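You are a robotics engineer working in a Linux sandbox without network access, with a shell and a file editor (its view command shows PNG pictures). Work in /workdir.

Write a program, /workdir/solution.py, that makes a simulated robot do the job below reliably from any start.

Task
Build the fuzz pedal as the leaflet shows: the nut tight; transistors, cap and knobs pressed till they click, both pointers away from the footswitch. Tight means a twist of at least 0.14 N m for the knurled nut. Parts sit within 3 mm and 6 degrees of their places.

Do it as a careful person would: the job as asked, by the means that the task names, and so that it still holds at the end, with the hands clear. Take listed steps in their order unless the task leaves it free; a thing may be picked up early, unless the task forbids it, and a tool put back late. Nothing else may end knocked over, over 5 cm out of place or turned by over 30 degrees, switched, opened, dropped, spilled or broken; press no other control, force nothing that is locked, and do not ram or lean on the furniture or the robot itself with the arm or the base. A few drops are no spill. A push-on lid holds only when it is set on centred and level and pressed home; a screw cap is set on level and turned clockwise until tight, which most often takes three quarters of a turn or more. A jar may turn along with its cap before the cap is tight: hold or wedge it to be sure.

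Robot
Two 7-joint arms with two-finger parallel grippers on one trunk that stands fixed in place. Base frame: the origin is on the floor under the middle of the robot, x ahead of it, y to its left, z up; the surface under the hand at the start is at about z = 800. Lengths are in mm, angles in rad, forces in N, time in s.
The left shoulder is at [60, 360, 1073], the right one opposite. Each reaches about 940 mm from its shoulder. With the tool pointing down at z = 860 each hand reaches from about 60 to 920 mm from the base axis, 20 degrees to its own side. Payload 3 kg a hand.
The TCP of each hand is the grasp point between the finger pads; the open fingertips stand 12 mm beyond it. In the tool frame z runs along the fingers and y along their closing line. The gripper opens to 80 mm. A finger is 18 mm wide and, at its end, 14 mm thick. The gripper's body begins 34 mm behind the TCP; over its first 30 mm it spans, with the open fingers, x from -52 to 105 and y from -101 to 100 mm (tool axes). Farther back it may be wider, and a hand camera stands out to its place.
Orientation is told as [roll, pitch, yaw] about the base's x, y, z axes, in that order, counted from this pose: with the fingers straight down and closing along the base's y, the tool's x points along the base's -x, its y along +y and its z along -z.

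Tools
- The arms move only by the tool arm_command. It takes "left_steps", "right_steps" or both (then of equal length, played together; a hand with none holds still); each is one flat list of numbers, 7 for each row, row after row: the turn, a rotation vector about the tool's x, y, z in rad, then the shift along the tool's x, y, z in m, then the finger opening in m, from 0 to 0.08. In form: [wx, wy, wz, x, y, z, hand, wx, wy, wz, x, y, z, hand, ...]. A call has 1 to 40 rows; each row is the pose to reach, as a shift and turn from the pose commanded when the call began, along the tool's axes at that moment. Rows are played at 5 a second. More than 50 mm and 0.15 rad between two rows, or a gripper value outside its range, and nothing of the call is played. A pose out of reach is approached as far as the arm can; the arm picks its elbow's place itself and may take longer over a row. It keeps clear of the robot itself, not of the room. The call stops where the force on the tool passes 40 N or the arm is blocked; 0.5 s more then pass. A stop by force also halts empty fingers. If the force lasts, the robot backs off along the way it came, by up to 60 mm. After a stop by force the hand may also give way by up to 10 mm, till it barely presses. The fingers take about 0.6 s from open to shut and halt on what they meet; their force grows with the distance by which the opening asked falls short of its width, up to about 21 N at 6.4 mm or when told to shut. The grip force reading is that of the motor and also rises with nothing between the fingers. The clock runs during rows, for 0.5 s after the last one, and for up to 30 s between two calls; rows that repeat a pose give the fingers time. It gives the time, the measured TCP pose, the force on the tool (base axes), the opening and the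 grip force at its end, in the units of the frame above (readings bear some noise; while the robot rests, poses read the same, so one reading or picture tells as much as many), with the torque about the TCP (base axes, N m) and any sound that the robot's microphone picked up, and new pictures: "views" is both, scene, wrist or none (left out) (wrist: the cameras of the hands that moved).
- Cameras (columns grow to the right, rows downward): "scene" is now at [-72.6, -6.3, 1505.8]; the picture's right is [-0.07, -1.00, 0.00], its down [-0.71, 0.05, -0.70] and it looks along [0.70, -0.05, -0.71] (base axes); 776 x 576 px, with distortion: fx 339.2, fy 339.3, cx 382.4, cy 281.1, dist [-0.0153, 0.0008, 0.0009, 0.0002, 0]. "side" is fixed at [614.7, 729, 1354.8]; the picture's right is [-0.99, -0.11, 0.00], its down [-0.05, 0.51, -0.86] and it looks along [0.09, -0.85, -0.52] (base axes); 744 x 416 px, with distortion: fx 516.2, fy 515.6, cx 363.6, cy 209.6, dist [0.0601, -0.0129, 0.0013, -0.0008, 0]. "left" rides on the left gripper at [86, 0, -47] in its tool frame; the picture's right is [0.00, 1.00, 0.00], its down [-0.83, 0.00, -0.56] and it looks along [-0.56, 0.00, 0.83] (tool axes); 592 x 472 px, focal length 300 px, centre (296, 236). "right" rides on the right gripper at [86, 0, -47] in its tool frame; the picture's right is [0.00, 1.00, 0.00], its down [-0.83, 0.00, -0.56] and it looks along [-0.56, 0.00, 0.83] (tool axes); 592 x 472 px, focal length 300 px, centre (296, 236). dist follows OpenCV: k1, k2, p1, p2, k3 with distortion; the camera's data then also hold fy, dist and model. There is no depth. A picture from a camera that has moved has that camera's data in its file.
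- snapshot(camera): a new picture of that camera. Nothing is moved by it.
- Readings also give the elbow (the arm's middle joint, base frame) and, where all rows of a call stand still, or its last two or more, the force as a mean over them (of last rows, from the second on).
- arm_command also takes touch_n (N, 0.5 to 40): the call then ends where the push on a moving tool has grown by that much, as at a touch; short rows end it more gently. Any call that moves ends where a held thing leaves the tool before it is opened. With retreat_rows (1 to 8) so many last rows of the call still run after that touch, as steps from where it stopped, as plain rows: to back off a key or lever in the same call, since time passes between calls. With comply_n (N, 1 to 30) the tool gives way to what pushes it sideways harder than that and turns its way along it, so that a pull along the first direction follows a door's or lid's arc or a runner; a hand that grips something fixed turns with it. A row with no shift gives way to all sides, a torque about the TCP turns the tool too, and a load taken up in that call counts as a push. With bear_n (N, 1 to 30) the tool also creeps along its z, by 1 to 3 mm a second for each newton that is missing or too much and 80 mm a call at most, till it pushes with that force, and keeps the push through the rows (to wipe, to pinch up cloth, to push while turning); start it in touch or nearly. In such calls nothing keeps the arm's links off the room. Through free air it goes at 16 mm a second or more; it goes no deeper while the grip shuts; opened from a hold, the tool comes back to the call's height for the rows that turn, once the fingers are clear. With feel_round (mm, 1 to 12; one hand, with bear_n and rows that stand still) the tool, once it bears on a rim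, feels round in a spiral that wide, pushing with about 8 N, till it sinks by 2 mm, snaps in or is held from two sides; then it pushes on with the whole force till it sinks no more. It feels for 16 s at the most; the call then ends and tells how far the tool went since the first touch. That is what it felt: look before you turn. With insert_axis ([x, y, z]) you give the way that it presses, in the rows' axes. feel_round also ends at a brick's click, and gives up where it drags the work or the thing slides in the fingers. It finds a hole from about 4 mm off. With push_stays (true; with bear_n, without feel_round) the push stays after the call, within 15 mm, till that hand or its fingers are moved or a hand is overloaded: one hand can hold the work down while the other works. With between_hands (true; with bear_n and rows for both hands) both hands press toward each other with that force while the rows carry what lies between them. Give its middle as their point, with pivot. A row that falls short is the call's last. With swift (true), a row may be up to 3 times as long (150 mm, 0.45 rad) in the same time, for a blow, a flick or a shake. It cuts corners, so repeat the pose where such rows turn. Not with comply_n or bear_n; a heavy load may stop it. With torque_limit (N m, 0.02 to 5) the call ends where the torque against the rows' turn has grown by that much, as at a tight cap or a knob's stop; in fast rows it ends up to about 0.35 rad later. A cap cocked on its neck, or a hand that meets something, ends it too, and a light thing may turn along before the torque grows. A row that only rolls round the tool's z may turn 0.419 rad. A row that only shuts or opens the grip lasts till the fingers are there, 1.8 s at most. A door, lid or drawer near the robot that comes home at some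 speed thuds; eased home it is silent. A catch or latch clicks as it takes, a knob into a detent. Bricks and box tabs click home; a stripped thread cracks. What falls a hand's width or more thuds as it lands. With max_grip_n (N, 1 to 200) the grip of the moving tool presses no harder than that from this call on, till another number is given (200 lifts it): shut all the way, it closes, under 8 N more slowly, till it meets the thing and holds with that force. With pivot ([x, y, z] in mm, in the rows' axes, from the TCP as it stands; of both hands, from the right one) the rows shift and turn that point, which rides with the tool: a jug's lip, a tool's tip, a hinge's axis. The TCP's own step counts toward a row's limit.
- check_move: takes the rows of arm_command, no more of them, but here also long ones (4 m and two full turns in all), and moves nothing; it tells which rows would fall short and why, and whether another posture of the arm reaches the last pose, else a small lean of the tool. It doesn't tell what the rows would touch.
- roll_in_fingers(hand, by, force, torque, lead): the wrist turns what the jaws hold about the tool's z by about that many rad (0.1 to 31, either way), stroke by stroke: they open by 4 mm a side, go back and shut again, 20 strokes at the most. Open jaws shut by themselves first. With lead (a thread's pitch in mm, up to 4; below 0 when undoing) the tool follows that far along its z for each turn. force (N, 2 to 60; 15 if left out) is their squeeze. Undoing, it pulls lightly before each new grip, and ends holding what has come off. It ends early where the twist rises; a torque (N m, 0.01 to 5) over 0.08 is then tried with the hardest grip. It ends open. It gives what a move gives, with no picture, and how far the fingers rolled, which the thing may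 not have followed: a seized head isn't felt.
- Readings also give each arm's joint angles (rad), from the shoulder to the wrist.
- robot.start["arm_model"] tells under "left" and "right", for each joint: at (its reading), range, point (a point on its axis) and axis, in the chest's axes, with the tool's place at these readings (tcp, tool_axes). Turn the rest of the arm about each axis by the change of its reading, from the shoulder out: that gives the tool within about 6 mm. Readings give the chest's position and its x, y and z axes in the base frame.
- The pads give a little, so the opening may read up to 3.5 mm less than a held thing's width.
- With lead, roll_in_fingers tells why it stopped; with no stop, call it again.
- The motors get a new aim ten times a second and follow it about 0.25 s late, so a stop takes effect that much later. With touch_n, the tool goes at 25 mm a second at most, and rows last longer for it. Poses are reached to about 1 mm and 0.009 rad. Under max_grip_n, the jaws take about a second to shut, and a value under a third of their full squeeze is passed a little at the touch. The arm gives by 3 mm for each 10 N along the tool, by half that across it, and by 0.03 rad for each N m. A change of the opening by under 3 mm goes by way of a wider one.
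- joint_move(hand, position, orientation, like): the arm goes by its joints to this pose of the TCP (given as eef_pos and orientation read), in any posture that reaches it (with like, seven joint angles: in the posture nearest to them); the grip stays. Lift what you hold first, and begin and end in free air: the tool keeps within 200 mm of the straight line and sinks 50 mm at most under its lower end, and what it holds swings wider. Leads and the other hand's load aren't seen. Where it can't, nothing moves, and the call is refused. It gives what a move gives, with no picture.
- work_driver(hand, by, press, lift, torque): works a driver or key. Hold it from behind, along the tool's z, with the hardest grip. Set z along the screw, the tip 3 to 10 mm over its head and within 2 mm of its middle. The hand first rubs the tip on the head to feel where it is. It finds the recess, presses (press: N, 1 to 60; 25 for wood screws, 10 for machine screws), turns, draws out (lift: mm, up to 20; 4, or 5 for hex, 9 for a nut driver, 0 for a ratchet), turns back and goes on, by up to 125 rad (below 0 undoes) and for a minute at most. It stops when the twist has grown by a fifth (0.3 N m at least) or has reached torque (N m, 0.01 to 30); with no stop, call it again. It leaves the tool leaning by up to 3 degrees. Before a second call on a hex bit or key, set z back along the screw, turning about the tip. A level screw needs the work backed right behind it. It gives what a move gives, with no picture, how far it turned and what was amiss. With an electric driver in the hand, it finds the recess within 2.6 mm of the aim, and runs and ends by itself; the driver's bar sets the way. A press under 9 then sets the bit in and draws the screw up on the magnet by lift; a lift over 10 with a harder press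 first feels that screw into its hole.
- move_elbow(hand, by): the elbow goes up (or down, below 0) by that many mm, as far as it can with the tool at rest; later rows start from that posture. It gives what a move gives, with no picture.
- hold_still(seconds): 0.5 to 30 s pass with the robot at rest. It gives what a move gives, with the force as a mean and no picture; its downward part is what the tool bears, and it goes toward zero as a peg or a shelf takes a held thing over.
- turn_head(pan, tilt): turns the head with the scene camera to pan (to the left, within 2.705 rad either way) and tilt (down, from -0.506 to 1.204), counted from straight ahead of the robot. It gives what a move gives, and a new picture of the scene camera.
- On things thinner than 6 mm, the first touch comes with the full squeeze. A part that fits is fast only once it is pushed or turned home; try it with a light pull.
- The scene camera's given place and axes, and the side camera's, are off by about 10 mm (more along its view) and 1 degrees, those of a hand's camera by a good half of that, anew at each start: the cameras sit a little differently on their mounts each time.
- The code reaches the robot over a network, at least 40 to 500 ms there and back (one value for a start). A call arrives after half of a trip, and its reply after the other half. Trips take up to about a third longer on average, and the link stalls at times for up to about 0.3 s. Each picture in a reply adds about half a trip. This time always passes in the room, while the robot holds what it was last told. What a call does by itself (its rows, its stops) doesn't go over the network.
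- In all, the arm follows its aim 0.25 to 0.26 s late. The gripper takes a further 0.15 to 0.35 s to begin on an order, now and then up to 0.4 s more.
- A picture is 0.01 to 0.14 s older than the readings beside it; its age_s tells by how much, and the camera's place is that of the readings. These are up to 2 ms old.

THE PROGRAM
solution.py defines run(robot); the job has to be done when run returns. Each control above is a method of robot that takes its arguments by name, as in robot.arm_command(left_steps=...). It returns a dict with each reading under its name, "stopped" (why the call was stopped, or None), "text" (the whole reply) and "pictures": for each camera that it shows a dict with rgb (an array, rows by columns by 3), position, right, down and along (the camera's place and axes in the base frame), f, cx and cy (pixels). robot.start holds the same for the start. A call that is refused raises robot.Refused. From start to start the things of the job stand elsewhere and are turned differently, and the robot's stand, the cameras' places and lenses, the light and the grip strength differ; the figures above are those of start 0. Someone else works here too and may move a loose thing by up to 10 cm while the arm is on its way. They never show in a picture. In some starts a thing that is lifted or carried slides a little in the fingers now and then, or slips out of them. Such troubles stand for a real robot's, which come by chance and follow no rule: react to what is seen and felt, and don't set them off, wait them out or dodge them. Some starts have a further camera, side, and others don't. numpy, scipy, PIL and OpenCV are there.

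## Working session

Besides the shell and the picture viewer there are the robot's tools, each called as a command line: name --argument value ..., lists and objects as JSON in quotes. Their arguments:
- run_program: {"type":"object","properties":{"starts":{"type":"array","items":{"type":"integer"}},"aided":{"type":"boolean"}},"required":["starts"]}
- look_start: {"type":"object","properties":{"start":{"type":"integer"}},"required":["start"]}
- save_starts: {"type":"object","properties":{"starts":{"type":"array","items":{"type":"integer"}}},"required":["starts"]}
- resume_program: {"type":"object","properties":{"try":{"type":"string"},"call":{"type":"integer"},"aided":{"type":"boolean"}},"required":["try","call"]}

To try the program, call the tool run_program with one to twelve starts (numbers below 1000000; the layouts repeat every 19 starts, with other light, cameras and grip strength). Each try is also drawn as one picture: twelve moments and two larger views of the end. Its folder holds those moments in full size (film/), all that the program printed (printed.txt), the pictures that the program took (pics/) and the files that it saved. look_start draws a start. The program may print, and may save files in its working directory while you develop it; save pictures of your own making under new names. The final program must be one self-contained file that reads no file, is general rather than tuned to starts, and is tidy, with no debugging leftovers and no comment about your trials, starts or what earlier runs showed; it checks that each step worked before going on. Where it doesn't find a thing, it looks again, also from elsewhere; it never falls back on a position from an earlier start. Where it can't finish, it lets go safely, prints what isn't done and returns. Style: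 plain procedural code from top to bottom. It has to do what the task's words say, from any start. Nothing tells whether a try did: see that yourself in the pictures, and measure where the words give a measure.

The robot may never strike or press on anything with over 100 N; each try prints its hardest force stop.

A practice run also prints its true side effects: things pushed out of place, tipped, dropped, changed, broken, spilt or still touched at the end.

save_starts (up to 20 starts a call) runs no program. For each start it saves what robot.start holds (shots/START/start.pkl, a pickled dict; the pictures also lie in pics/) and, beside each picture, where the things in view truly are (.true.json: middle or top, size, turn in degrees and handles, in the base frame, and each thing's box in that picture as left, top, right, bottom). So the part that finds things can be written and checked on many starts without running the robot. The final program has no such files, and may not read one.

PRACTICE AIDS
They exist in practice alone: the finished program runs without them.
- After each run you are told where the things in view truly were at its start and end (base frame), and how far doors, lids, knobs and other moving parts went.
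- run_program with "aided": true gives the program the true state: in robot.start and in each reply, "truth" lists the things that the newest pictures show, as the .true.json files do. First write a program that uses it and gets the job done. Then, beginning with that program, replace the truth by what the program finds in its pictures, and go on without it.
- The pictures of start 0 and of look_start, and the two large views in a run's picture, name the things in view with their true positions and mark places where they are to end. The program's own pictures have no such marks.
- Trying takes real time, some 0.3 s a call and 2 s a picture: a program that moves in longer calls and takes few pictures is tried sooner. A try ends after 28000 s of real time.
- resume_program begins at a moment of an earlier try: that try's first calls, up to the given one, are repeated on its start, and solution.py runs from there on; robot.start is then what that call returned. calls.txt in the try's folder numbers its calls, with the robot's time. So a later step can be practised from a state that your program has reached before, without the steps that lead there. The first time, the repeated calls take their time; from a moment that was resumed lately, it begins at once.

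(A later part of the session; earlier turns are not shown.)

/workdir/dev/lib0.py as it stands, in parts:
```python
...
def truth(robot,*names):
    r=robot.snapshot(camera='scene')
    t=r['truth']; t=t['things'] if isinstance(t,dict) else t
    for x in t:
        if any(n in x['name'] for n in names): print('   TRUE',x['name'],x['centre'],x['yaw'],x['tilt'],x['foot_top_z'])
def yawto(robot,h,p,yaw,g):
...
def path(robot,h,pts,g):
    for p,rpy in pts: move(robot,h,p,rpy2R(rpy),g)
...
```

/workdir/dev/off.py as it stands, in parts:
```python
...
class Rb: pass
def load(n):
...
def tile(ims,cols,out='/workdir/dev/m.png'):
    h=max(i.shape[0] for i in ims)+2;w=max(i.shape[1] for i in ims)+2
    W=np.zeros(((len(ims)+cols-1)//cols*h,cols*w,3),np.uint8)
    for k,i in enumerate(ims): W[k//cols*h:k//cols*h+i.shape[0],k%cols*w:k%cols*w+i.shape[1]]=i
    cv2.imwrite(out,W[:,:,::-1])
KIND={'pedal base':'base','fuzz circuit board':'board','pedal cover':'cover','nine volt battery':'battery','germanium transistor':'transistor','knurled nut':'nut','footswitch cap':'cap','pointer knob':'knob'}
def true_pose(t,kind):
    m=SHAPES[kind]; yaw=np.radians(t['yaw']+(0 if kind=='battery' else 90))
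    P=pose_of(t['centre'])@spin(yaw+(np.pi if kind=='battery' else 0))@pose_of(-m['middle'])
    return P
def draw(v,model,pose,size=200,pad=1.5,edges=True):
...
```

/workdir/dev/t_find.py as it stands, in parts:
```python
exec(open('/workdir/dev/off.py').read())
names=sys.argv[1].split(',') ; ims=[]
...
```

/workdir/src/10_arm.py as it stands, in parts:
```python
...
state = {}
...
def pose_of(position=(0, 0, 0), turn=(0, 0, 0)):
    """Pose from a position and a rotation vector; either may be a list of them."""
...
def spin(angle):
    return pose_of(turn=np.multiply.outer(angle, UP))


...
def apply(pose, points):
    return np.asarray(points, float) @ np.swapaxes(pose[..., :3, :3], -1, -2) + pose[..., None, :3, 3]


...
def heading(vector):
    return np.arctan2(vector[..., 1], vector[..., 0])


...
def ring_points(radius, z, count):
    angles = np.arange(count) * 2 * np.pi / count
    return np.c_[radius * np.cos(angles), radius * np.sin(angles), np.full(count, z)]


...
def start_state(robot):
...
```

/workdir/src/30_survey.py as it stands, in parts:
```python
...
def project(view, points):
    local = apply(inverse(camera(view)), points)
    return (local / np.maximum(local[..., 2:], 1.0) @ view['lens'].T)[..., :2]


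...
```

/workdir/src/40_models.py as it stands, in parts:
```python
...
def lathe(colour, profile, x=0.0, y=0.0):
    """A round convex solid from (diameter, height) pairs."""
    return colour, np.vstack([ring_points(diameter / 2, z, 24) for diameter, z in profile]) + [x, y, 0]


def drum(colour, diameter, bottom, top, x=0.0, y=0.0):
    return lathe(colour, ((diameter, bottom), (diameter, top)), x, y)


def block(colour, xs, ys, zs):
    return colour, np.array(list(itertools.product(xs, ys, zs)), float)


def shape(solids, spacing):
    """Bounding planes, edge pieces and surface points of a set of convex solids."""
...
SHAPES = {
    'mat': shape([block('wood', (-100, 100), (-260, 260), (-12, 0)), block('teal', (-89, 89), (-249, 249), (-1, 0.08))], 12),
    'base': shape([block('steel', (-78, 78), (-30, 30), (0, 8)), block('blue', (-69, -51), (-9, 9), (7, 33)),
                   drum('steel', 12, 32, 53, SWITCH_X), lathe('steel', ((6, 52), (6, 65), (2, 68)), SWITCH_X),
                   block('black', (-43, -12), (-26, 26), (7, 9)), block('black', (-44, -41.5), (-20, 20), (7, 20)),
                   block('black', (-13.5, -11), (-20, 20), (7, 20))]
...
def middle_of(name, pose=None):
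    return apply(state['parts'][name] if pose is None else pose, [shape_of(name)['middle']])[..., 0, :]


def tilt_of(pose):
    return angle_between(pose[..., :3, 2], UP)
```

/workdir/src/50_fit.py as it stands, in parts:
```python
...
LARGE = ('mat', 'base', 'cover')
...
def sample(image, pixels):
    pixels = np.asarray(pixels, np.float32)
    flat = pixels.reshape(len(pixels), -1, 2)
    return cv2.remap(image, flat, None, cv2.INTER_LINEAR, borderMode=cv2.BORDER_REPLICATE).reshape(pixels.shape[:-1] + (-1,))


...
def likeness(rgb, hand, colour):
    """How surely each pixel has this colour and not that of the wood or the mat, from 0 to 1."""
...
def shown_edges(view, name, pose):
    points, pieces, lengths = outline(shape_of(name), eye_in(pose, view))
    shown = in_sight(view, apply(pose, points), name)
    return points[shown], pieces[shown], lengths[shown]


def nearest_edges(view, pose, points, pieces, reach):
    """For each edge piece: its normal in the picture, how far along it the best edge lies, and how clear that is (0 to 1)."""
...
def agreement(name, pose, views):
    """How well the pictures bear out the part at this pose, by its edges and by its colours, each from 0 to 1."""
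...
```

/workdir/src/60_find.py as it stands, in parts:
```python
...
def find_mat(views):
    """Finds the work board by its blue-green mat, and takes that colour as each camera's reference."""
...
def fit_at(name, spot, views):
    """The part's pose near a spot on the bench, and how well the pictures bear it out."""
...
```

run_program --starts '[120,126,128,132]' --aided true

```text
start 120: the program ran to its end; ended at 265 s after 169 calls; force stops 0; side effects: none; picture: runs/027_start120/film.png
truly, at the start (base frame, mm): fuzz circuit board middle [709.0, -150.0, 840.0], turned -90.0 degrees; nine volt battery middle [631.0, -230.0, 820.0], turned -91.0 degrees; pedal cover middle [665.0, 55.0, 829.0], turned -90.0 degrees; germanium transistor middle [619.0, -103.0, 820.0], turned -170.0 degrees; germanium transistor middle [550.0, -172.0, 808.0], turned -40.0 degrees; knurled nut middle [793.0, 67.0, 805.0], turned -48.0 degrees; footswitch cap middle [572.0, -258.0, 818.0], turned -173.0 degrees; pointer knob middle [795.0, 117.0, 810.0], turned -100.0 degrees; pointer knob middle [778.0, -4.0, 813.0], turned -134.0 degrees; pedal base middle [665.0, -50.0, 846.0], turned -90.0 degrees; hook-up wire middle [810.0, 138.0, 802.0], turned -89.0 degrees; pedal work board middle [665.0, -50.0, 810.0], turned -90.0 degrees; soldering iron middle [915.0, 270.0, 848.0], turned -90.0 degrees; pedal circuit board middle [865.0, 140.0, 810.0], turned -90.0 degrees; fuzz pedal leaflet middle [665.0, -535.0, 933.0], turned -90.0 degrees; cable tester out socket middle [872.0, 20.0, 841.0], turned to 0.0 degrees (shut 0.0, open 30.0)
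truly, at the end (base frame, mm): fuzz circuit board middle [709.0, -150.0, 840.0], turned -90.0 degrees; nine volt battery middle [631.0, -230.0, 820.0], turned -91.0 degrees; pedal cover middle [665.0, 55.0, 829.0], turned -90.0 degrees; germanium transistor middle [619.0, -103.0, 820.0], turned -170.0 degrees; germanium transistor middle [550.0, -172.0, 808.0], turned -40.0 degrees; knurled nut middle [793.0, 67.0, 805.0], turned -48.0 degrees; footswitch cap middle [572.0, -258.0, 818.0], turned -173.0 degrees; pointer knob middle [795.0, 117.0, 810.0], turned -100.0 degrees; pointer knob middle [778.0, -4.0, 813.0], turned -134.0 degrees; hook-up wire middle [810.0, 138.0, 802.0], turned -89.0 degrees; pedal circuit board middle [865.0, 140.0, 810.0], turned -90.0 degrees; cable tester out socket middle [872.0, 20.0, 841.0], turned to 0.0 degrees (shut 0.0, open 30.0); cable tester test button middle [862.0, -30.0, 842.0], slid to -0.0 (shut 0.0, open 3.0); cable tester middle [880.0, -30.0, 820.0], turned -90.0 degrees; cable tester in socket middle [872.0, -80.0, 841.0], turned to 0.0 degrees (shut 0.0, open 30.0); soldering iron middle [915.0, 270.0, 848.0], turned -90.0 degrees
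truly, parts that move: cable tester out socket turns from 0 (shut) to 30 (open) degrees: 0 at the start, 0 to 0 on the way, 0 at the end; cable tester test button slides from 0 (shut) to 3 (open) mm: -0 at the start, -0 to -0 on the way, -0 at the end; cable tester in socket turns from 0 (shut) to 30 (open) degrees: 0 at the start, 0 to 0 on the way, 0 at the end

start 126: the program ran to its end; ended at 263 s after 148 calls; force stops 0; side effects: none; picture: runs/027_start126/film.png
truly, at the start (base frame, mm): fuzz circuit board middle [759.0, -150.0, 840.0], turned -90.0 degrees; nine volt battery middle [589.0, -162.0, 813.0], turned -107.0 degrees; pedal cover middle [715.0, 55.0, 829.0], turned -90.0 degrees; germanium transistor middle [846.0, 34.0, 808.0], turned 65.0 degrees; germanium transistor middle [847.0, -268.0, 808.0], turned -2.0 degrees; knurled nut middle [844.0, -106.0, 805.0], turned 109.0 degrees; footswitch cap middle [598.0, -277.0, 806.0], turned 31.0 degrees; pointer knob middle [597.0, 137.0, 808.0], turned -28.0 degrees; pointer knob middle [603.0, -15.0, 808.0], turned -40.0 degrees; pedal base middle [715.0, -50.0, 846.0], turned -90.0 degrees; pedal work board middle [715.0, -50.0, 810.0], turned -90.0 degrees; hook-up wire middle [860.0, 138.0, 802.0], turned -90.0 degrees; fuzz pedal leaflet middle [715.0, -535.0, 933.0], turned -90.0 degrees; pedal circuit board middle [915.0, 140.0, 810.0], turned -90.0 degrees; soldering iron middle [965.0, 270.0, 848.0], turned -90.0 degrees
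truly, at the end (base frame, mm): fuzz circuit board middle [759.0, -150.0, 840.0], turned -90.0 degrees; nine volt battery middle [589.0, -162.0, 813.0], turned -107.0 degrees; pedal cover middle [715.0, 55.0, 829.0], turned -90.0 degrees; germanium transistor middle [846.0, 34.0, 808.0], turned 65.0 degrees; germanium transistor middle [847.0, -268.0, 808.0], turned -2.0 degrees; knurled nut middle [844.0, -106.0, 805.0], turned 109.0 degrees; footswitch cap middle [598.0, -277.0, 806.0], turned 31.0 degrees; pointer knob middle [597.0, 137.0, 808.0], turned -28.0 degrees; pointer knob middle [603.0, -15.0, 808.0], turned -40.0 degrees; pedal base middle [715.0, -50.0, 846.0], turned -90.0 degrees; pedal work board middle [715.0, -50.0, 810.0], turned -90.0 degrees; hook-up wire middle [860.0, 138.0, 802.0], turned -90.0 degrees; pedal circuit board middle [915.0, 140.0, 810.0], turned -90.0 degrees; cable tester out socket middle [922.0, 20.0, 841.0], turned to 0.0 degrees (shut 0.0, open 30.0); soldering iron middle [965.0, 270.0, 848.0], turned -90.0 degrees; cable tester test button middle [912.0, -30.0, 842.0], slid to -0.0 (shut 0.0, open 3.0)
truly, parts that move: cable tester out socket turns from 0 (shut) to 30 (open) degrees: 0 at the start, 0 to 0 on the way, 0 at the end; cable tester test button slides from 0 (shut) to 3 (open) mm: -0 at the start, -0 to -0 on the way, -0 at the end; cable tester in socket turns from 0 (shut) to 30 (open) degrees: 0 at the start, 0 to 0 on the way, 0 at the end

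start 128: the program ran to its end; ended at 269 s after 138 calls; force stops 0; side effects: none; picture: runs/027_start128/film.png
truly, at the start (base frame, mm): fuzz circuit board middle [760.0, -50.0, 840.0], turned -90.0 degrees; nine volt battery middle [896.0, -50.0, 808.0], turned 81.0 degrees; pedal cover middle [715.0, 155.0, 829.0], turned -90.0 degrees; germanium transistor middle [877.0, -175.0, 806.0], turned 135.0 degrees; germanium transistor middle [591.0, 112.0, 808.0], turned -84.0 degrees; knurled nut middle [763.0, 255.0, 817.0], turned 46.0 degrees; footswitch cap middle [601.0, -116.0, 806.0], turned -40.0 degrees; pointer knob middle [721.0, 333.0, 808.0], turned -56.0 degrees; pointer knob middle [592.0, -29.0, 810.0], turned -72.0 degrees; pedal base middle [715.0, 50.0, 846.0], turned -90.0 degrees; pedal work board middle [715.0, 50.0, 810.0], turned -90.0 degrees; hook-up wire middle [860.0, 238.0, 802.0], turned -90.0 degrees; fuzz pedal leaflet middle [715.0, -435.0, 933.0], turned -90.0 degrees; cable tester out socket middle [922.0, 120.0, 841.0], turned to 0.0 degrees (shut 0.0, open 30.0); pedal circuit board middle [915.0, 240.0, 810.0], turned -90.0 degrees; cable tester test button middle [912.0, 70.0, 842.0], slid to -0.0 (shut 0.0, open 3.0)
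truly, at the end (base frame, mm): fuzz circuit board middle [760.0, -50.0, 840.0], turned -90.0 degrees; nine volt battery middle [896.0, -50.0, 808.0], turned 81.0 degrees; pedal cover middle [721.0, 207.0, 829.0], turned -87.0 degrees; germanium transistor middle [877.0, -175.0, 806.0], turned 135.0 degrees; germanium transistor middle [591.0, 112.0, 808.0], turned -84.0 degrees; knurled nut middle [763.0, 255.0, 817.0], turned 46.0 degrees; footswitch cap middle [601.0, -116.0, 806.0], turned -40.0 degrees; pointer knob middle [721.0, 333.0, 808.0], turned -56.0 degrees; pointer knob middle [592.0, -29.0, 810.0], turned -72.0 degrees; hook-up wire middle [860.0, 238.0, 802.0], turned -90.0 degrees; pedal circuit board middle [915.0, 240.0, 810.0], turned -90.0 degrees; soldering iron middle [964.0, 370.0, 848.0], turned -90.0 degrees; iron stand middle [955.0, 370.0, 827.0], turned -90.0 degrees; soldering iron lead middle [953.0, 411.0, 808.0]; pedal base middle [715.0, 50.0, 846.0], turned -90.0 degrees; pedal work board middle [715.0, 50.0, 810.0], turned -90.0 degrees
truly, parts that move: cable tester out socket turns from 0 (shut) to 30 (open) degrees: 0 at the start, 0 to 0 on the way, 0 at the end; cable tester test button slides from 0 (shut) to 3 (open) mm: -0 at the start, -0 to -0 on the way, -0 at the end; cable tester in socket turns from 0 (shut) to 30 (open) degrees: 0 at the start, 0 to 0 on the way, 0 at the end

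start 132: the program ran to its end; ended at 305 s after 147 calls; force stops 0; side effects: none; picture: runs/027_start132/film.png
truly, at the start (base frame, mm): fuzz circuit board middle [809.0, -100.0, 840.0], turned -90.0 degrees; nine volt battery middle [725.0, 110.0, 820.0], turned 75.0 degrees; pedal cover middle [811.0, 149.0, 829.0], turned 178.0 degrees; germanium transistor middle [761.0, -57.0, 820.0], turned -100.0 degrees; germanium transistor middle [769.0, -250.0, 820.0], turned -179.0 degrees; knurled nut middle [897.0, 233.0, 805.0], turned -30.0 degrees; footswitch cap middle [888.0, -4.0, 806.0], turned -105.0 degrees; pointer knob middle [712.0, 190.0, 820.0], turned 55.0 degrees; pointer knob middle [653.0, 54.0, 814.0], turned -178.0 degrees; fuzz pedal leaflet middle [765.0, -485.0, 933.0], turned -90.0 degrees; pedal base middle [765.0, 0.0, 846.0], turned -90.0 degrees; jack plug middle [918.0, -260.0, 807.0], turned -90.0 degrees; pedal work board middle [765.0, 0.0, 810.0], turned -90.0 degrees; jack plug middle [918.0, -300.0, 807.0], turned -90.0 degrees; jack plug middle [918.0, -165.0, 807.0], turned -90.0 degrees; jack plug middle [918.0, -125.0, 807.0], turned -90.0 degrees
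truly, at the end (base frame, mm): fuzz circuit board middle [809.0, -100.0, 840.0], turned -90.0 degrees; nine volt battery middle [725.0, 110.0, 820.0], turned 75.0 degrees; pedal cover middle [811.0, 149.0, 829.0], turned 178.0 degrees; germanium transistor middle [761.0, -57.0, 820.0], turned -100.0 degrees; germanium transistor middle [769.0, -250.0, 820.0], turned -179.0 degrees; knurled nut middle [897.0, 233.0, 805.0], turned -30.0 degrees; footswitch cap middle [890.0, 67.0, 806.0], turned -114.0 degrees; pointer knob middle [712.0, 190.0, 820.0], turned 55.0 degrees; pointer knob middle [653.0, 54.0, 814.0], turned -178.0 degrees; hook-up wire middle [910.0, 188.0, 802.0], turned -90.0 degrees; soldering iron middle [1015.0, 320.0, 848.0], turned -90.0 degrees; pedal circuit board middle [965.0, 190.0, 810.0], turned -90.0 degrees; iron stand middle [1005.0, 320.0, 827.0], turned -90.0 degrees; soldering iron lead middle [1003.0, 361.0, 808.0]; cable tester out socket middle [972.0, 70.0, 841.0], turned to 0.0 degrees (shut 0.0, open 30.0); solder reel middle [1079.0, 228.0, 821.0], turned -150.0 degrees
truly, parts that move: cable tester test button slides from 0 (shut) to 3 (open) mm: -0 at the start, -0 to -0 on the way, -0 at the end; cable tester out socket turns from 0 (shut) to 30 (open) degrees: 0 at the start, 0 to 0 on the way, 0 at the end; cable tester in socket turns from 0 (shut) to 30 (open) degrees: 0 at the start, 0 to 0 on the way, 0 at the end
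```

```bash
cd /workdir; tail -qn1 runs/027*/log.txt; head -qn2 runs/027_start120/log.txt
```

```text
knob 2 [('left', 125, 35, 174), ('left', 124, 36, 63)] 442 265.0
knob 2 [('left', 126, 35, 83), ('left', 124, 36, -169)] 438 263.0
knob 2 [('left', 127, 36, 118), ('left', 127, 35, 9)] 436 269.0
nut 2 [('left', 125, 23, 15), ('left', 150, 49, 151)] 473 304.5
high 6 94.17571210861206 43.9
low 8 220.08953833580017 107.3
```

```bash
cd /workdir
cat >> dev/off.py <<'E'
cv2.setNumThreads(1)
NEW=[116,120,126,128,132]
def load2(n):
    d=pickle.load(open(glob.glob(f'/workdir/runs/02[67]_start{n}/survey.pkl')[0],'rb')); r=Rb(); r.start=d['start']; start_state(r)
    state['correction']=d['correction']; c=f'/workdir/dev/cache/mat{n}.pkl'
    if not os.path.exists(c):
        find_mat(sum(d['high'],[])); pickle.dump((state['parts'],state['tint']),open(c,'wb'))
    state['parts'],state['tint']=pickle.load(open(c,'rb'))
    for t,_ in d['close']:
        if KIND[t['name']] in LARGE: state['parts'][KIND[t['name']]]=true_pose(t,KIND[t['name']])
    return d
def name_of(t,pairs):
    k=KIND[t['name']]
    if k!='knob': return k
    v=pairs[0][0]; c=sample(v['rgb'],project(v,t['centre']+ring_points(4,2,12)))
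    return 'blue knob' if likeness(c,v['hand'],'blue').mean()>0.3 else 'cream knob'
E
cat > dev/t_cl.py <<'E'
exec(open('/workdir/dev/off.py').read())
R=[]
for n in NEW:
    d=load2(n); out=str(n)
    for t,pairs in d['close']:
        name=name_of(t,pairs); vs=sum(pairs,[])
        if len(sys.argv)>1 and name.split()[-1] not in sys.argv[1:]: continue
        P,q=fit_at(name,pose_of(t['centre'])@spin(np.radians(t['yaw']+90)),vs); e=middle_of(name,P)-t['centre']
        out+=f" |{name[:3]} {q:.2f} {e.round(1)} t{np.degrees(tilt_of(P)):.0f}/{t['tilt']}".replace('  ',' ')
        R.append((n,name,t,P,q))
    print(out,flush=True)
if len(sys.argv)==1: pickle.dump(R,open('/workdir/dev/cache/close.pkl','wb'))
E
export OMP_NUM_THREADS=1; time python3 dev/t_cl.py
```

```text
116 |cap 0.79 [-0.2 -0.1 -0.7] t2/0 |tra 0.53 [-0.5 3.8 3.7] t9/94 |bat 0.60 [ 0. -0.1 -1.9] t2/0 |boa 0.69 [ 0.5 0. -0.2] t0/0 |tra 0.71 [-0.1 -0.2 0. ] t4/0 |nut 0.71 [ 0.2 0.5 -0.8] t1/0 |bas 0.70 [-0.3 -0.3 -1.6] t0/0 |cre 0.61 [0.3 0.3 1.9] t1/0 |cov 0.80 [-0.1 -0.3 -0.4] t0/0 |blu 0.60 [ 0.1 -0.  0.9] t2/0
120 |cap 0.75 [ 0.4 -0.2 -1.1] t8/0 |bat 0.64 [ 0. -0.2 -0.8] t1/0 |tra 0.74 [ 0.1 -0.5 0.4] t3/0 |boa 0.70 [ 0.5 -0.3 -0. ] t0/0 |tra 0.76 [ 0. -0.2 0.3] t1/0 |bas 0.67 [-0. -0.3 -1.6] t0/0 |blu 0.61 [-0.1 -0.5 -0.3] t26/34 |cov 0.73 [ 0.1 -0.2 -0.7] t1/0 |nut 0.67 [ 0.3 0.1 -0.4] t2/0 |cre 0.61 [-0.9 -0.  1. ] t99/95
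126 |cap 0.76 [-0.3 0.3 -0.1] t2/0 |tra 0.71 [-0. -0.4 0.5] t5/0 |bat 0.59 [ 1.1 -0.2 -1.4] t91/90 |boa 0.71 [ 0.4 -0.2 0.1] t0/0 |nut 0.68 [ 0.5 0.2 -0.6] t2/0 |bas 0.72 [ 0.2 -0. -1.3] t0/0 |blu 0.68 [-0.6 0.2 0.7] t3/0 |tra 0.67 [ 0.1 -0.4 0.4] t3/0 |cov 0.80 [-0.2 -0.5 -0.7] t1/0 |cre 0.60 [-0.2 0.4 2. ] t1/0
128 |tra 0.00 [-7.2 -7.2 2.2] t0/95 |cap 0.88 [-0.  0.1 -1.6] t1/0 |boa 0.69 [-0.6 -0.1 -1.5] t1/0 |bat 0.58 [-0.4 -0.4 -1.5] t2/0 |blu 0.57 [ 0.6 -2.4 2.5] t43/95 |bas 0.66 [-0.  0. -1.6] t0/0 |tra 0.66 [-0. -0.1 0.4] t3/0 |cov 0.80 [-0.3 0.1 -0.6] t0/0 |nut 0.57 [ 0.  0.1 -0.4] t3/0 |cre 0.59 [-0.2 0.2 1.5] t2/0
132 |tra 0.80 [-0.1 -0.2 0.1] t9/0 |boa 0.67 [ 0.7 -0.1 -0.5] t0/0 |tra 0.74 [-0.4 -0.1 -0.2] t3/0 |cap 0.00 [-0.1 7.1 4.7] t40/0 |bas 0.68 [-0.1 -0.2 -1.1] t0/0 |blu 0.55 [ 0.5 0.1 -1. ] t38/37 |bat 0.63 [-0.1 -0.2 -0.7] t1/0 |cov 0.66 [-0.4 -5.4 -0.3] t0/0 |cre 0.55 [-0.3 -0.2 2.2] t4/0 |nut 0.59 [-0.3 0. -0.4] t2/0
real	2m49.664s
user	2m46.088s
sys	0m0.944s
```

```bash
cd /workdir; cat > dev/t_show.py <<'E'
exec(open('/workdir/dev/off.py').read())
R=pickle.load(open('/workdir/dev/cache/close.pkl','rb')); ims=[]
for a in sys.argv[2:]:
    n,i=map(int,a.split(':')); d=load2(n); r=[x for x in R if x[0]==n][i]
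    for p in d['close'][i][1]: ims.append(draw(p[0],SHAPES[r[1]],r[3],int(sys.argv[1]),1.35))
tile(ims,1600//int(sys.argv[1])//2*2)
E
python3 dev/t_show.py 260 116:1 128:0 128:4 132:3 132:7 116:7 116:9 120:6 120:9 126:2 116:2 120:0
```

```text
(no output)
```

View /workdir/dev/m.png

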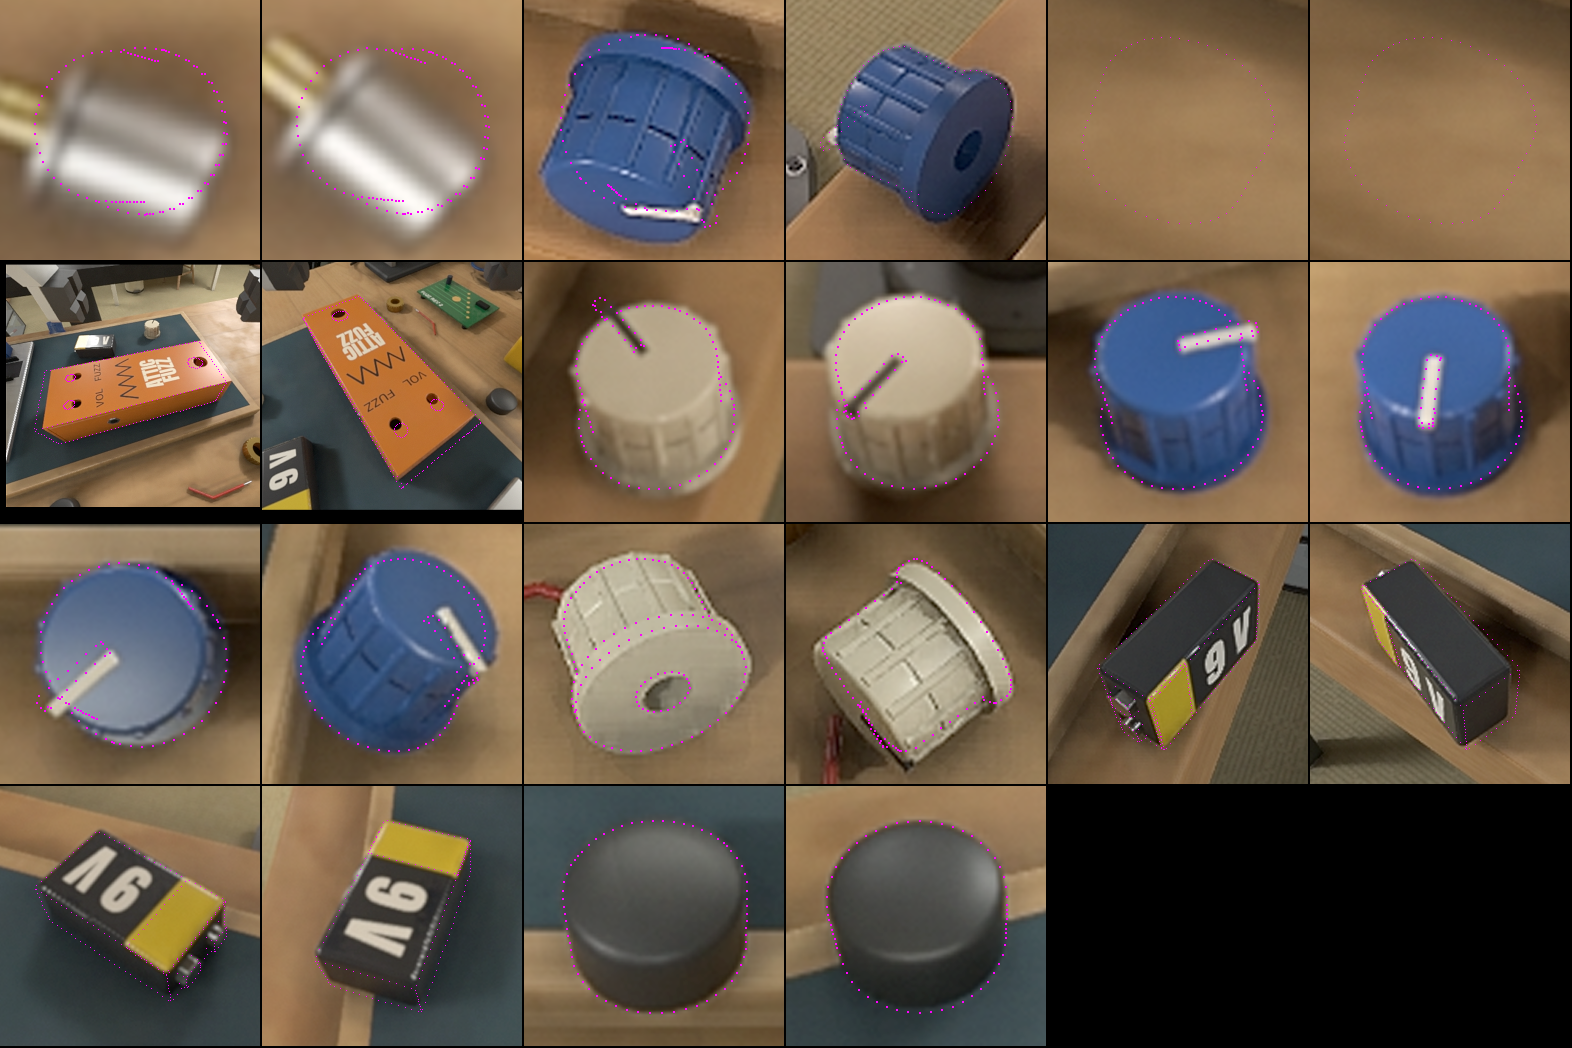

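```bash
cd /workdir; cat > dev/t_dims.py <<'E'
exec(open('/workdir/dev/off.py').read())
class P_(dict): __getattr__=dict.get
def knob(c,pc): return lambda p:[lathe(c,((p.sd,0),(p.sd,p.sh))),lathe(c,((p.d0,1),(p.d1,p.h))),block(pc,(p.x0,p.x1),(-p.w,p.w),(p.z0,p.z1)),drum('black',p.hd,-0.08,0.5)]
KP=dict(sd=22,sh=2.8,d0=19.8,d1=19,h=16,x0=2,x1=12,w=0.8,z0=16,z1=16.8,hd=6.4)
M={'cream knob':(knob('cream','black'),KP),'blue knob':(knob('blue','cream'),KP),
'cap':(lambda p:[lathe('grey',((p.d,0),(p.d,p.h1),(p.d2,p.h2),(8,13)))],dict(d=22,h1=10.5,d2=20,h2=12)),
'nut':(lambda p:[drum('brass',p.d,0,p.h),drum('black',p.hd,-0.08,p.h+0.08)],dict(d=21.5,h=10,hd=12)),
'transistor':(lambda p:[lathe('brass',((2.5,0),(p.pd,1),(p.pd,6))),drum('steel',p.fd,p.f0,p.f1),lathe('steel',((p.d,6),(p.d,p.h)))],dict(pd=4,fd=10.8,f0=5.5,f1=6.5,d=9.2,h=16.3)),
'battery':(lambda p:[block('black',(p.x0,p.x1),(-p.w,p.w),(p.z0,p.h)),block('yellow',(p.b0,p.b1),(-p.bw,p.bw),(15,p.h+0.3))]+[block('steel',(20,24.5),(y-3,y+3),(p.t0,p.t1)) for y in(-6.4,6.4)],dict(x0=-24.5,x1=21.5,w=13,z0=0.3,h=16.3,b0=9,b1=21,bw=12.6,t0=5.5,t1=11.5)),
'cover':(lambda p:[block('orange',(-p.l,p.l),(-p.w,p.w),(p.z0,p.h)),drum('black',p.d1,32,p.h+.08,p.x1)]+[drum('black',p.d2,32,p.h+.08,p.x2,y) for y in(p.y,-p.y)],dict(l=77,w=29,z0=0,h=34,d1=14,x1=-60,d2=8,x2=54,y=14)),
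'board':(lambda p:[block('green',(-p.l,p.l),(-p.w,p.w),(0,p.t))]+[drum('black',p.hd,0.3,p.t+.08,x) for x in(p.h1,p.h2)]+[s for y in(p.y,-p.y) for s in(drum('cream',p.sd,1,p.sh,p.sx,y),drum('black',p.shd,5,p.sh+.08,p.sx,y),drum('steel',p.pd,1,p.ph,p.px,y),drum('brass',p.cd,5,p.ch,p.px,y),lathe('steel',((p.ad,p.ch-1),(p.ad,p.ah),(p.ad2,40)),p.px,y))],dict(l=37.5,w=24,t=1.6,hd=5,h1=-30.5,h2=2,y=14,sd=12.6,sh=8,sx=-16,shd=4.6,pd=17,ph=11,px=22,cd=8,ch=16,ad=6,ah=38,ad2=4)),
'base':(lambda p:[block('steel',(-p.l,p.l),(-p.w,p.w),(p.z0,p.t)),block('blue',(p.sx-p.bl,p.sx+p.bl),(-p.bw,p.bw),(2,p.bh)),drum('steel',p.ud,p.bh-1,p.uh,p.sx),lathe('steel',((p.pd,p.uh-1),(p.pd,p.ph),(p.pd2,68)),p.sx),block('black',(p.c0,p.c1),(-p.cw,p.cw),(2,p.ch))]+[block('black',(x-1.2,x+1.2),(-p.ww,p.ww),(2,p.wh)) for x in(p.w0,p.w1)]+[drum('brass',p.sd,2,p.sh,x,y) for x,y in((p.p1,0),(p.p2,0),(p.s,p.sy),(p.s,-p.sy))]+[lathe('brass',((4,12),(4,p.nh),(1.5,p.nh2)),x) for x in(p.p1,p.p2)],dict(l=78,w=30,z0=3,t=7,sx=-60,bl=9,bw=9,bh=32,ud=12,uh=52,pd=6,ph=65,pd2=3,c0=-42,c1=-13,cw=26,ch=9,ww=20,wh=19,w0=-43,w1=-12,sd=8,sh=14,p1=1.5,p2=34,s=57,sy=17,nh=20,nh2=23))}
def topo(solids,spacing):
    out=[];off=0
    for colour,corners in solids:
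        hull=ConvexHull(corners); N=hull.equations[:,:3]
        for face,k in itertools.product(range(len(N)),range(3)):
            o=hull.neighbors[face,k]
            if o>face and N[face]@N[o]<0.9999:
                ia,ib=np.delete(hull.simplices[face],k); c=int(np.linalg.norm(corners[ia]-corners[ib])/spacing)+1
                out+=[(ia+off,ib+off,(i+.5)/c) for i in range(c)]
        off+=len(corners)
    return np.array(out)
R=pickle.load(open('/workdir/dev/cache/close.pkl','rb')); D={n:load2(n) for n in NEW}; ST={}
for n in NEW: load2(n); ST[n]={k:state[k] for k in('parts','tint','correction')}
ims=[]
for name in [a.replace('_',' ') for a in sys.argv[1:]]:
    f,p=M[name]; p=P_(p); keys=list(p); p0=np.array(list(p.values()),float); sp=SHAPES[name]['spacing']; items=[]
    for n in NEW:
        for (t,pairs),r in zip(D[n]['close'],[x for x in R if x[0]==n]):
            if r[1]==name and r[4]>0.3 and abs(np.degrees(tilt_of(r[3]))-t['tilt'])<10:
                P=r[3].copy(); flat=t['tilt']<1
                if name=='cover': P[:2,3]=t['centre'][:2]
                if flat: P=pose_of((*P[:2,3],t['foot_top_z'][0]))@spin(heading(P[:3,0]))
                items.append([n,sum(pairs,[]),P,flat])
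    for reach in (3,2.5,2,2,1.5,1.5,1.2,1,1,1,.8,.8,.8):
        sol=f(p); m=SHAPES[name]=shape(sol,sp); T=topo(sol,sp); ia,ib=T[:,:2].astype(int).T; sh=T[:,2:]
        pts=lambda s:(lambda c:c[ia]*(1-sh)+c[ib]*sh)(np.vstack([c for _,c in s]))
        base=pts(sol); dP=np.array([(pts(f(P_({**p,k:p[k]+.01})))-base)/.01 for k in keys])
        from scipy.spatial import cKDTree; tree=cKDTree(base); K=len(keys); NN=K+6*len(items)
        A=[np.eye(NN)*np.r_[[1.]*K,np.concatenate([[.3,.3,99,3e3,3e3,3] if it[3] else [.3,.3,.3,3,3,3] for it in items])]]; b=[np.r_[(p0-list(p.values()))*.3,np.zeros(NN-K)]]
        for j,(n,vs,P,flat) in enumerate(items):
            state.update(ST[n])
            for v in vs:
                q,pc,ln=shown_edges(v,name,P); idx=tree.query(q)[1]; nor,dist,cl=nearest_edges(v,P,q,pc,reach); w=np.sqrt(ln)*cl/(1+(dist/reach)**2)
                pl=apply(P,q); pull=10*np.sum((project(v,pl+0.1*P[:3,:3].T[:,None])-project(v,pl))*nor,2).T
                J=np.zeros((len(q),NN)); J[:,:K]=np.einsum('kij,ij->ik',dP[:,idx],pull); J[:,K+6*j:K+6*j+6]=np.c_[pull,np.cross(q,pull)]
                A.append(J*w[:,None]); b.append(dist*w)
        x=np.linalg.lstsq(np.vstack(A),np.concatenate(b),rcond=None)[0]
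        for k,dx in zip(keys,x): p[k]+=dx
        for j,it in enumerate(items): it[2]=it[2]@pose_of(x[K+6*j:K+6*j+3],x[K+6*j+3:K+6*j+6])
    SHAPES[name]=shape(f(p),sp); ag=[]
    for n,vs,P,flat in items: state.update(ST[n]); ag.append(agreement(name,P,vs)[0])
    print(name,len(items),' '.join(f'{k}={v:.1f}' for k,v in p.items()),np.round(ag,2),flush=True)
    state.update(ST[items[0][0]]); big=name in('base','board')
    ims+=[draw(v,SHAPES[name],items[0][2],780 if big else 260,1.05 if big else 1.25) for v in items[0][1][::2]]
tile(ims,2 if big else 6)
E
export OMP_NUM_THREADS=1; python3 dev/t_dims.py cream_knob blue_knob cap nut transistor battery cover; cp dev/m.png dev/m1.png;  python3 dev/t_dims.py base board
```

```text
cream knob 5 sd=23.3 sh=2.9 d0=20.9 d1=19.3 h=16.3 x0=1.1 x1=10.9 w=0.7 z0=16.7 z1=16.8 hd=6.5 [0.68 0.81 0.7  0.71 0.68]
blue knob 4 sd=23.0 sh=2.8 d0=21.8 d1=19.1 h=16.3 x0=1.0 x1=10.8 w=0.9 z0=17.0 z1=17.0 hd=6.4 [0.68 0.63 0.79 0.62]
cap 4 d=22.2 h1=8.9 d2=19.8 h2=10.8 [0.77 0.73 0.7  0.61]
nut 5 d=22.3 h=9.4 hd=12.5 [0.73 0.8  0.84 0.74 0.81]
transistor 8 pd=4.9 fd=11.3 f0=5.8 f1=5.9 d=9.2 h=15.8 [0.73 0.79 0.74 0.79 0.73 0.7  0.74 0.65]
battery 5 x0=-23.6 x1=21.3 w=12.6 z0=-0.5 h=15.3 b0=8.0 b1=21.5 bw=13.0 t0=6.7 t1=10.5 [0.7  0.76 0.71 0.73 0.64]
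cover 5 l=76.9 w=29.0 z0=-0.3 h=33.5 d1=13.1 x1=-60.0 d2=7.6 x2=53.9 y=14.5 [0.83 0.66 0.81 0.86 0.85]
base 5 l=77.9 w=29.9 z0=6.7 t=6.7 sx=-60.0 bl=8.7 bw=8.7 bh=38.1 ud=12.0 uh=51.8 pd=6.0 ph=64.7 pd2=2.7 c0=-41.2 c1=-13.3 cw=24.3 ch=7.5 ww=19.6 wh=15.9 w0=-43.7 w1=-12.2 sd=7.6 sh=12.9 p1=2.1 p2=35.0 s=58.1 sy=17.0 nh=19.6 nh2=21.4 [0.69 0.68 0.77 0.7  0.69]
board 5 l=37.7 w=24.2 t=0.7 hd=5.3 h1=-30.8 h2=2.4 y=14.3 sd=12.3 sh=8.0 sx=-15.7 shd=4.9 pd=16.7 ph=12.7 px=21.5 cd=6.9 ch=13.8 ad=6.2 ah=36.5 ad2=2.2 [0.78 0.76 0.77 0.7  0.74]
```

View /workdir/dev/m.png

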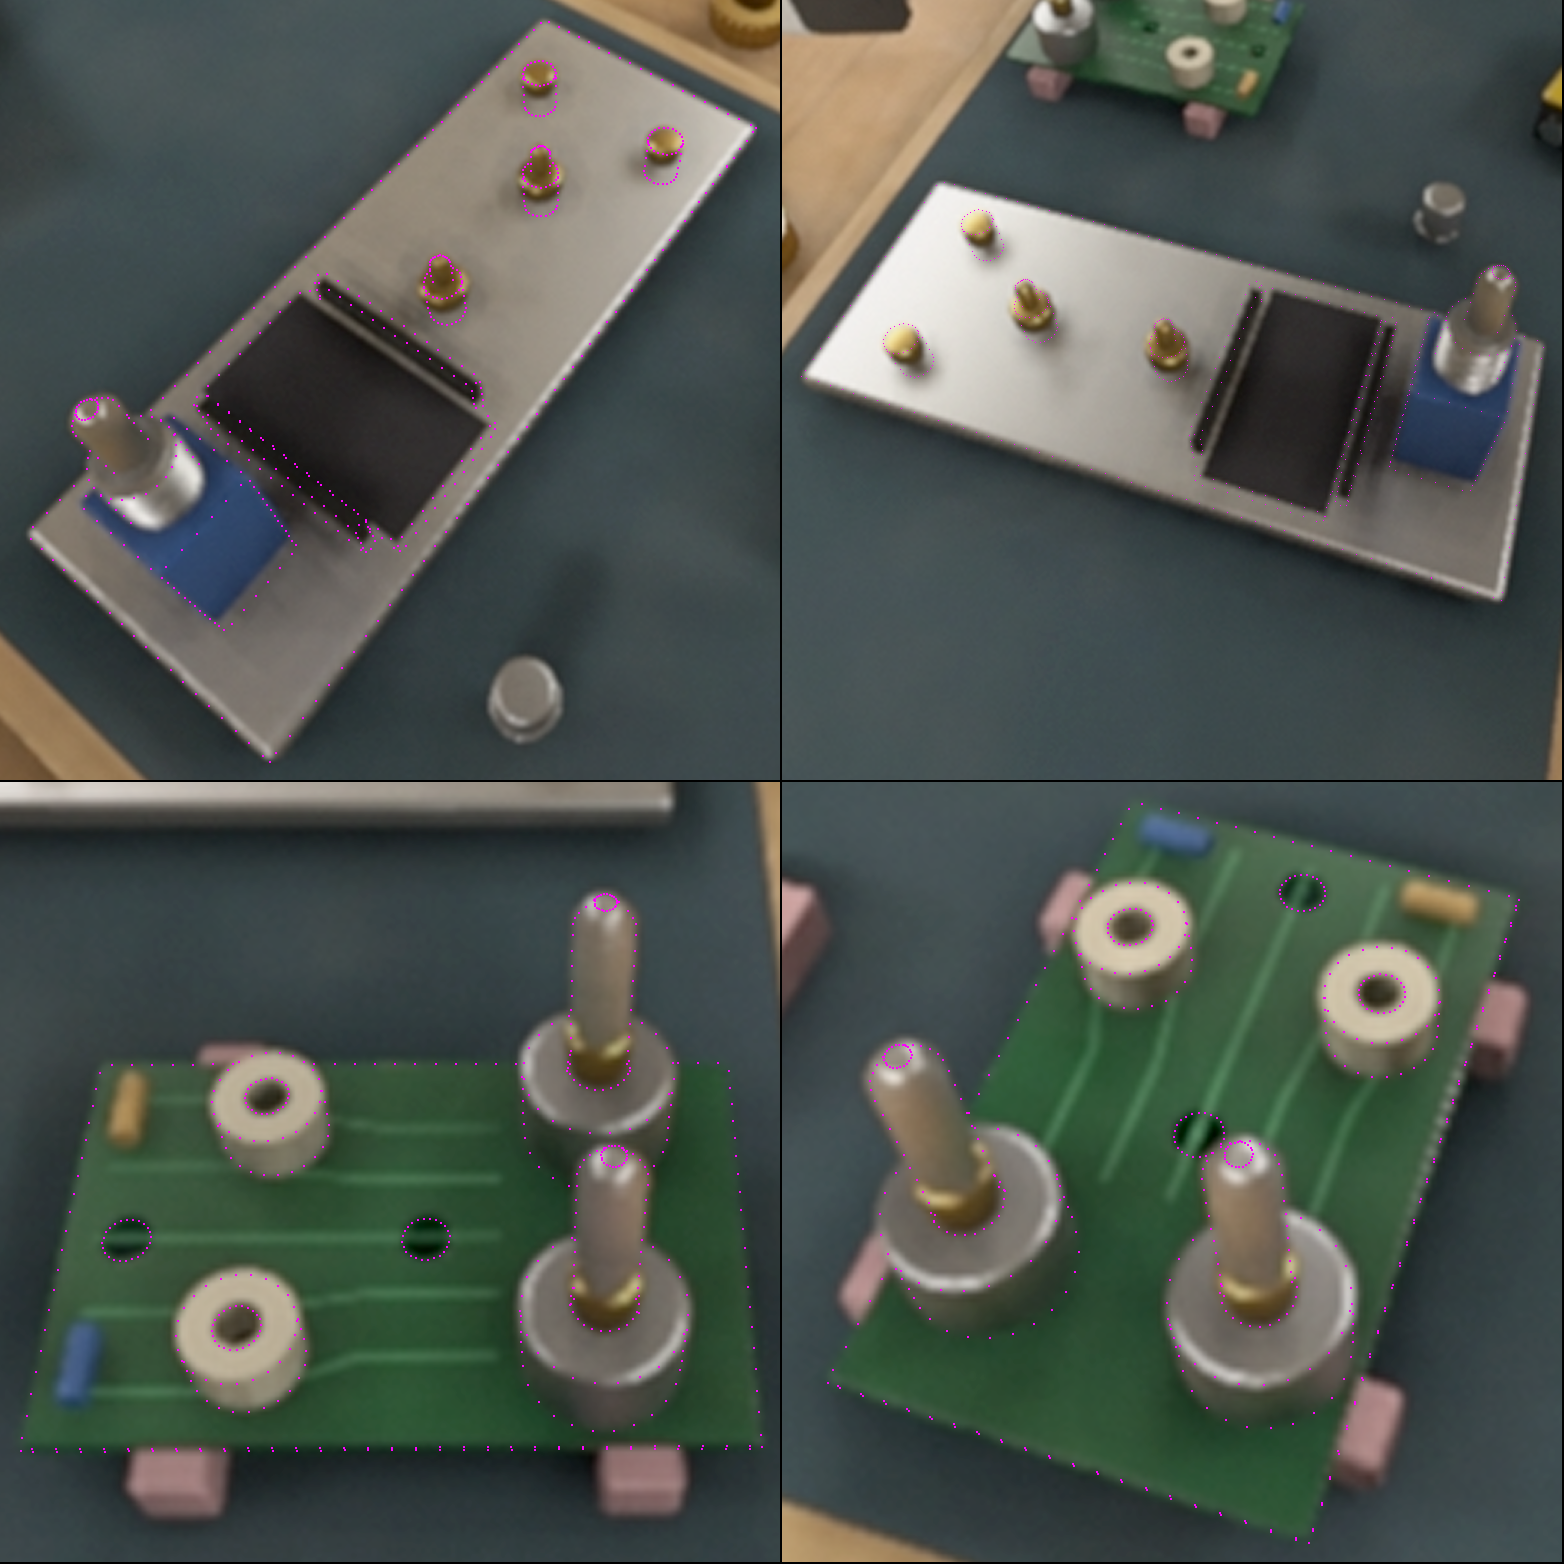

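```bash
cd /workdir; python3 - <<'E'
s=open('dev/t_dims.py').read()
s=s.replace("(-p.ww,p.ww),(2,p.wh))","(-p.ww,p.ww),(p.wb,p.wh))").replace("drum('brass',p.sd,2,p.sh,x,y)","drum('brass',p.sd,p.sb,p.sh,x,y)").replace("(-p.cw,p.cw),(2,p.ch))","(-p.cw,p.cw),(p.ch-.8,p.ch))").replace("(-p.bw,p.bw),(2,p.bh))","(-p.bw,p.bw),(p.bb,p.bh))")
s=s.replace("z0=3,t=7,sx=-60,bl=9,bw=9,bh=32,","z0=5,t=7.5,sx=-60,bl=9,bw=9,bh=38,bb=11,wb=12,sb=11,").replace("c0=-42,c1=-13,cw=26,ch=9,ww=20,wh=19,","c0=-41,c1=-14,cw=24,ch=9,ww=20,wh=16,").replace("p1=1.5,p2=34,s=57,","p1=2,p2=35,s=58,")
open('dev/t_dims.py','w').write(s)
E
export OMP_NUM_THREADS=1; python3 dev/t_dims.py base; python3 - <<'E'
import cv2,numpy as np
a=cv2.imread('/workdir/dev/m1.png'); b=cv2.imread('/workdir/dev/m.png')[:700]
cv2.imwrite('/workdir/dev/m.png',np.vstack([a[:524,:1560],b[:,:1560]]))
E
```

```text
base 5 l=77.9 w=29.9 z0=6.8 t=6.7 sx=-60.0 bl=8.7 bw=8.8 bh=38.0 bb=7.9 wb=7.9 sb=11.2 ud=12.0 uh=51.8 pd=6.0 ph=64.8 pd2=2.7 c0=-41.2 c1=-13.3 cw=24.3 ch=7.6 ww=19.8 wh=12.8 w0=-43.8 w1=-12.3 sd=7.7 sh=12.9 p1=2.0 p2=35.0 s=58.2 sy=17.0 nh=19.7 nh2=21.4 [0.79 0.77 0.83 0.81 0.8 ]
```

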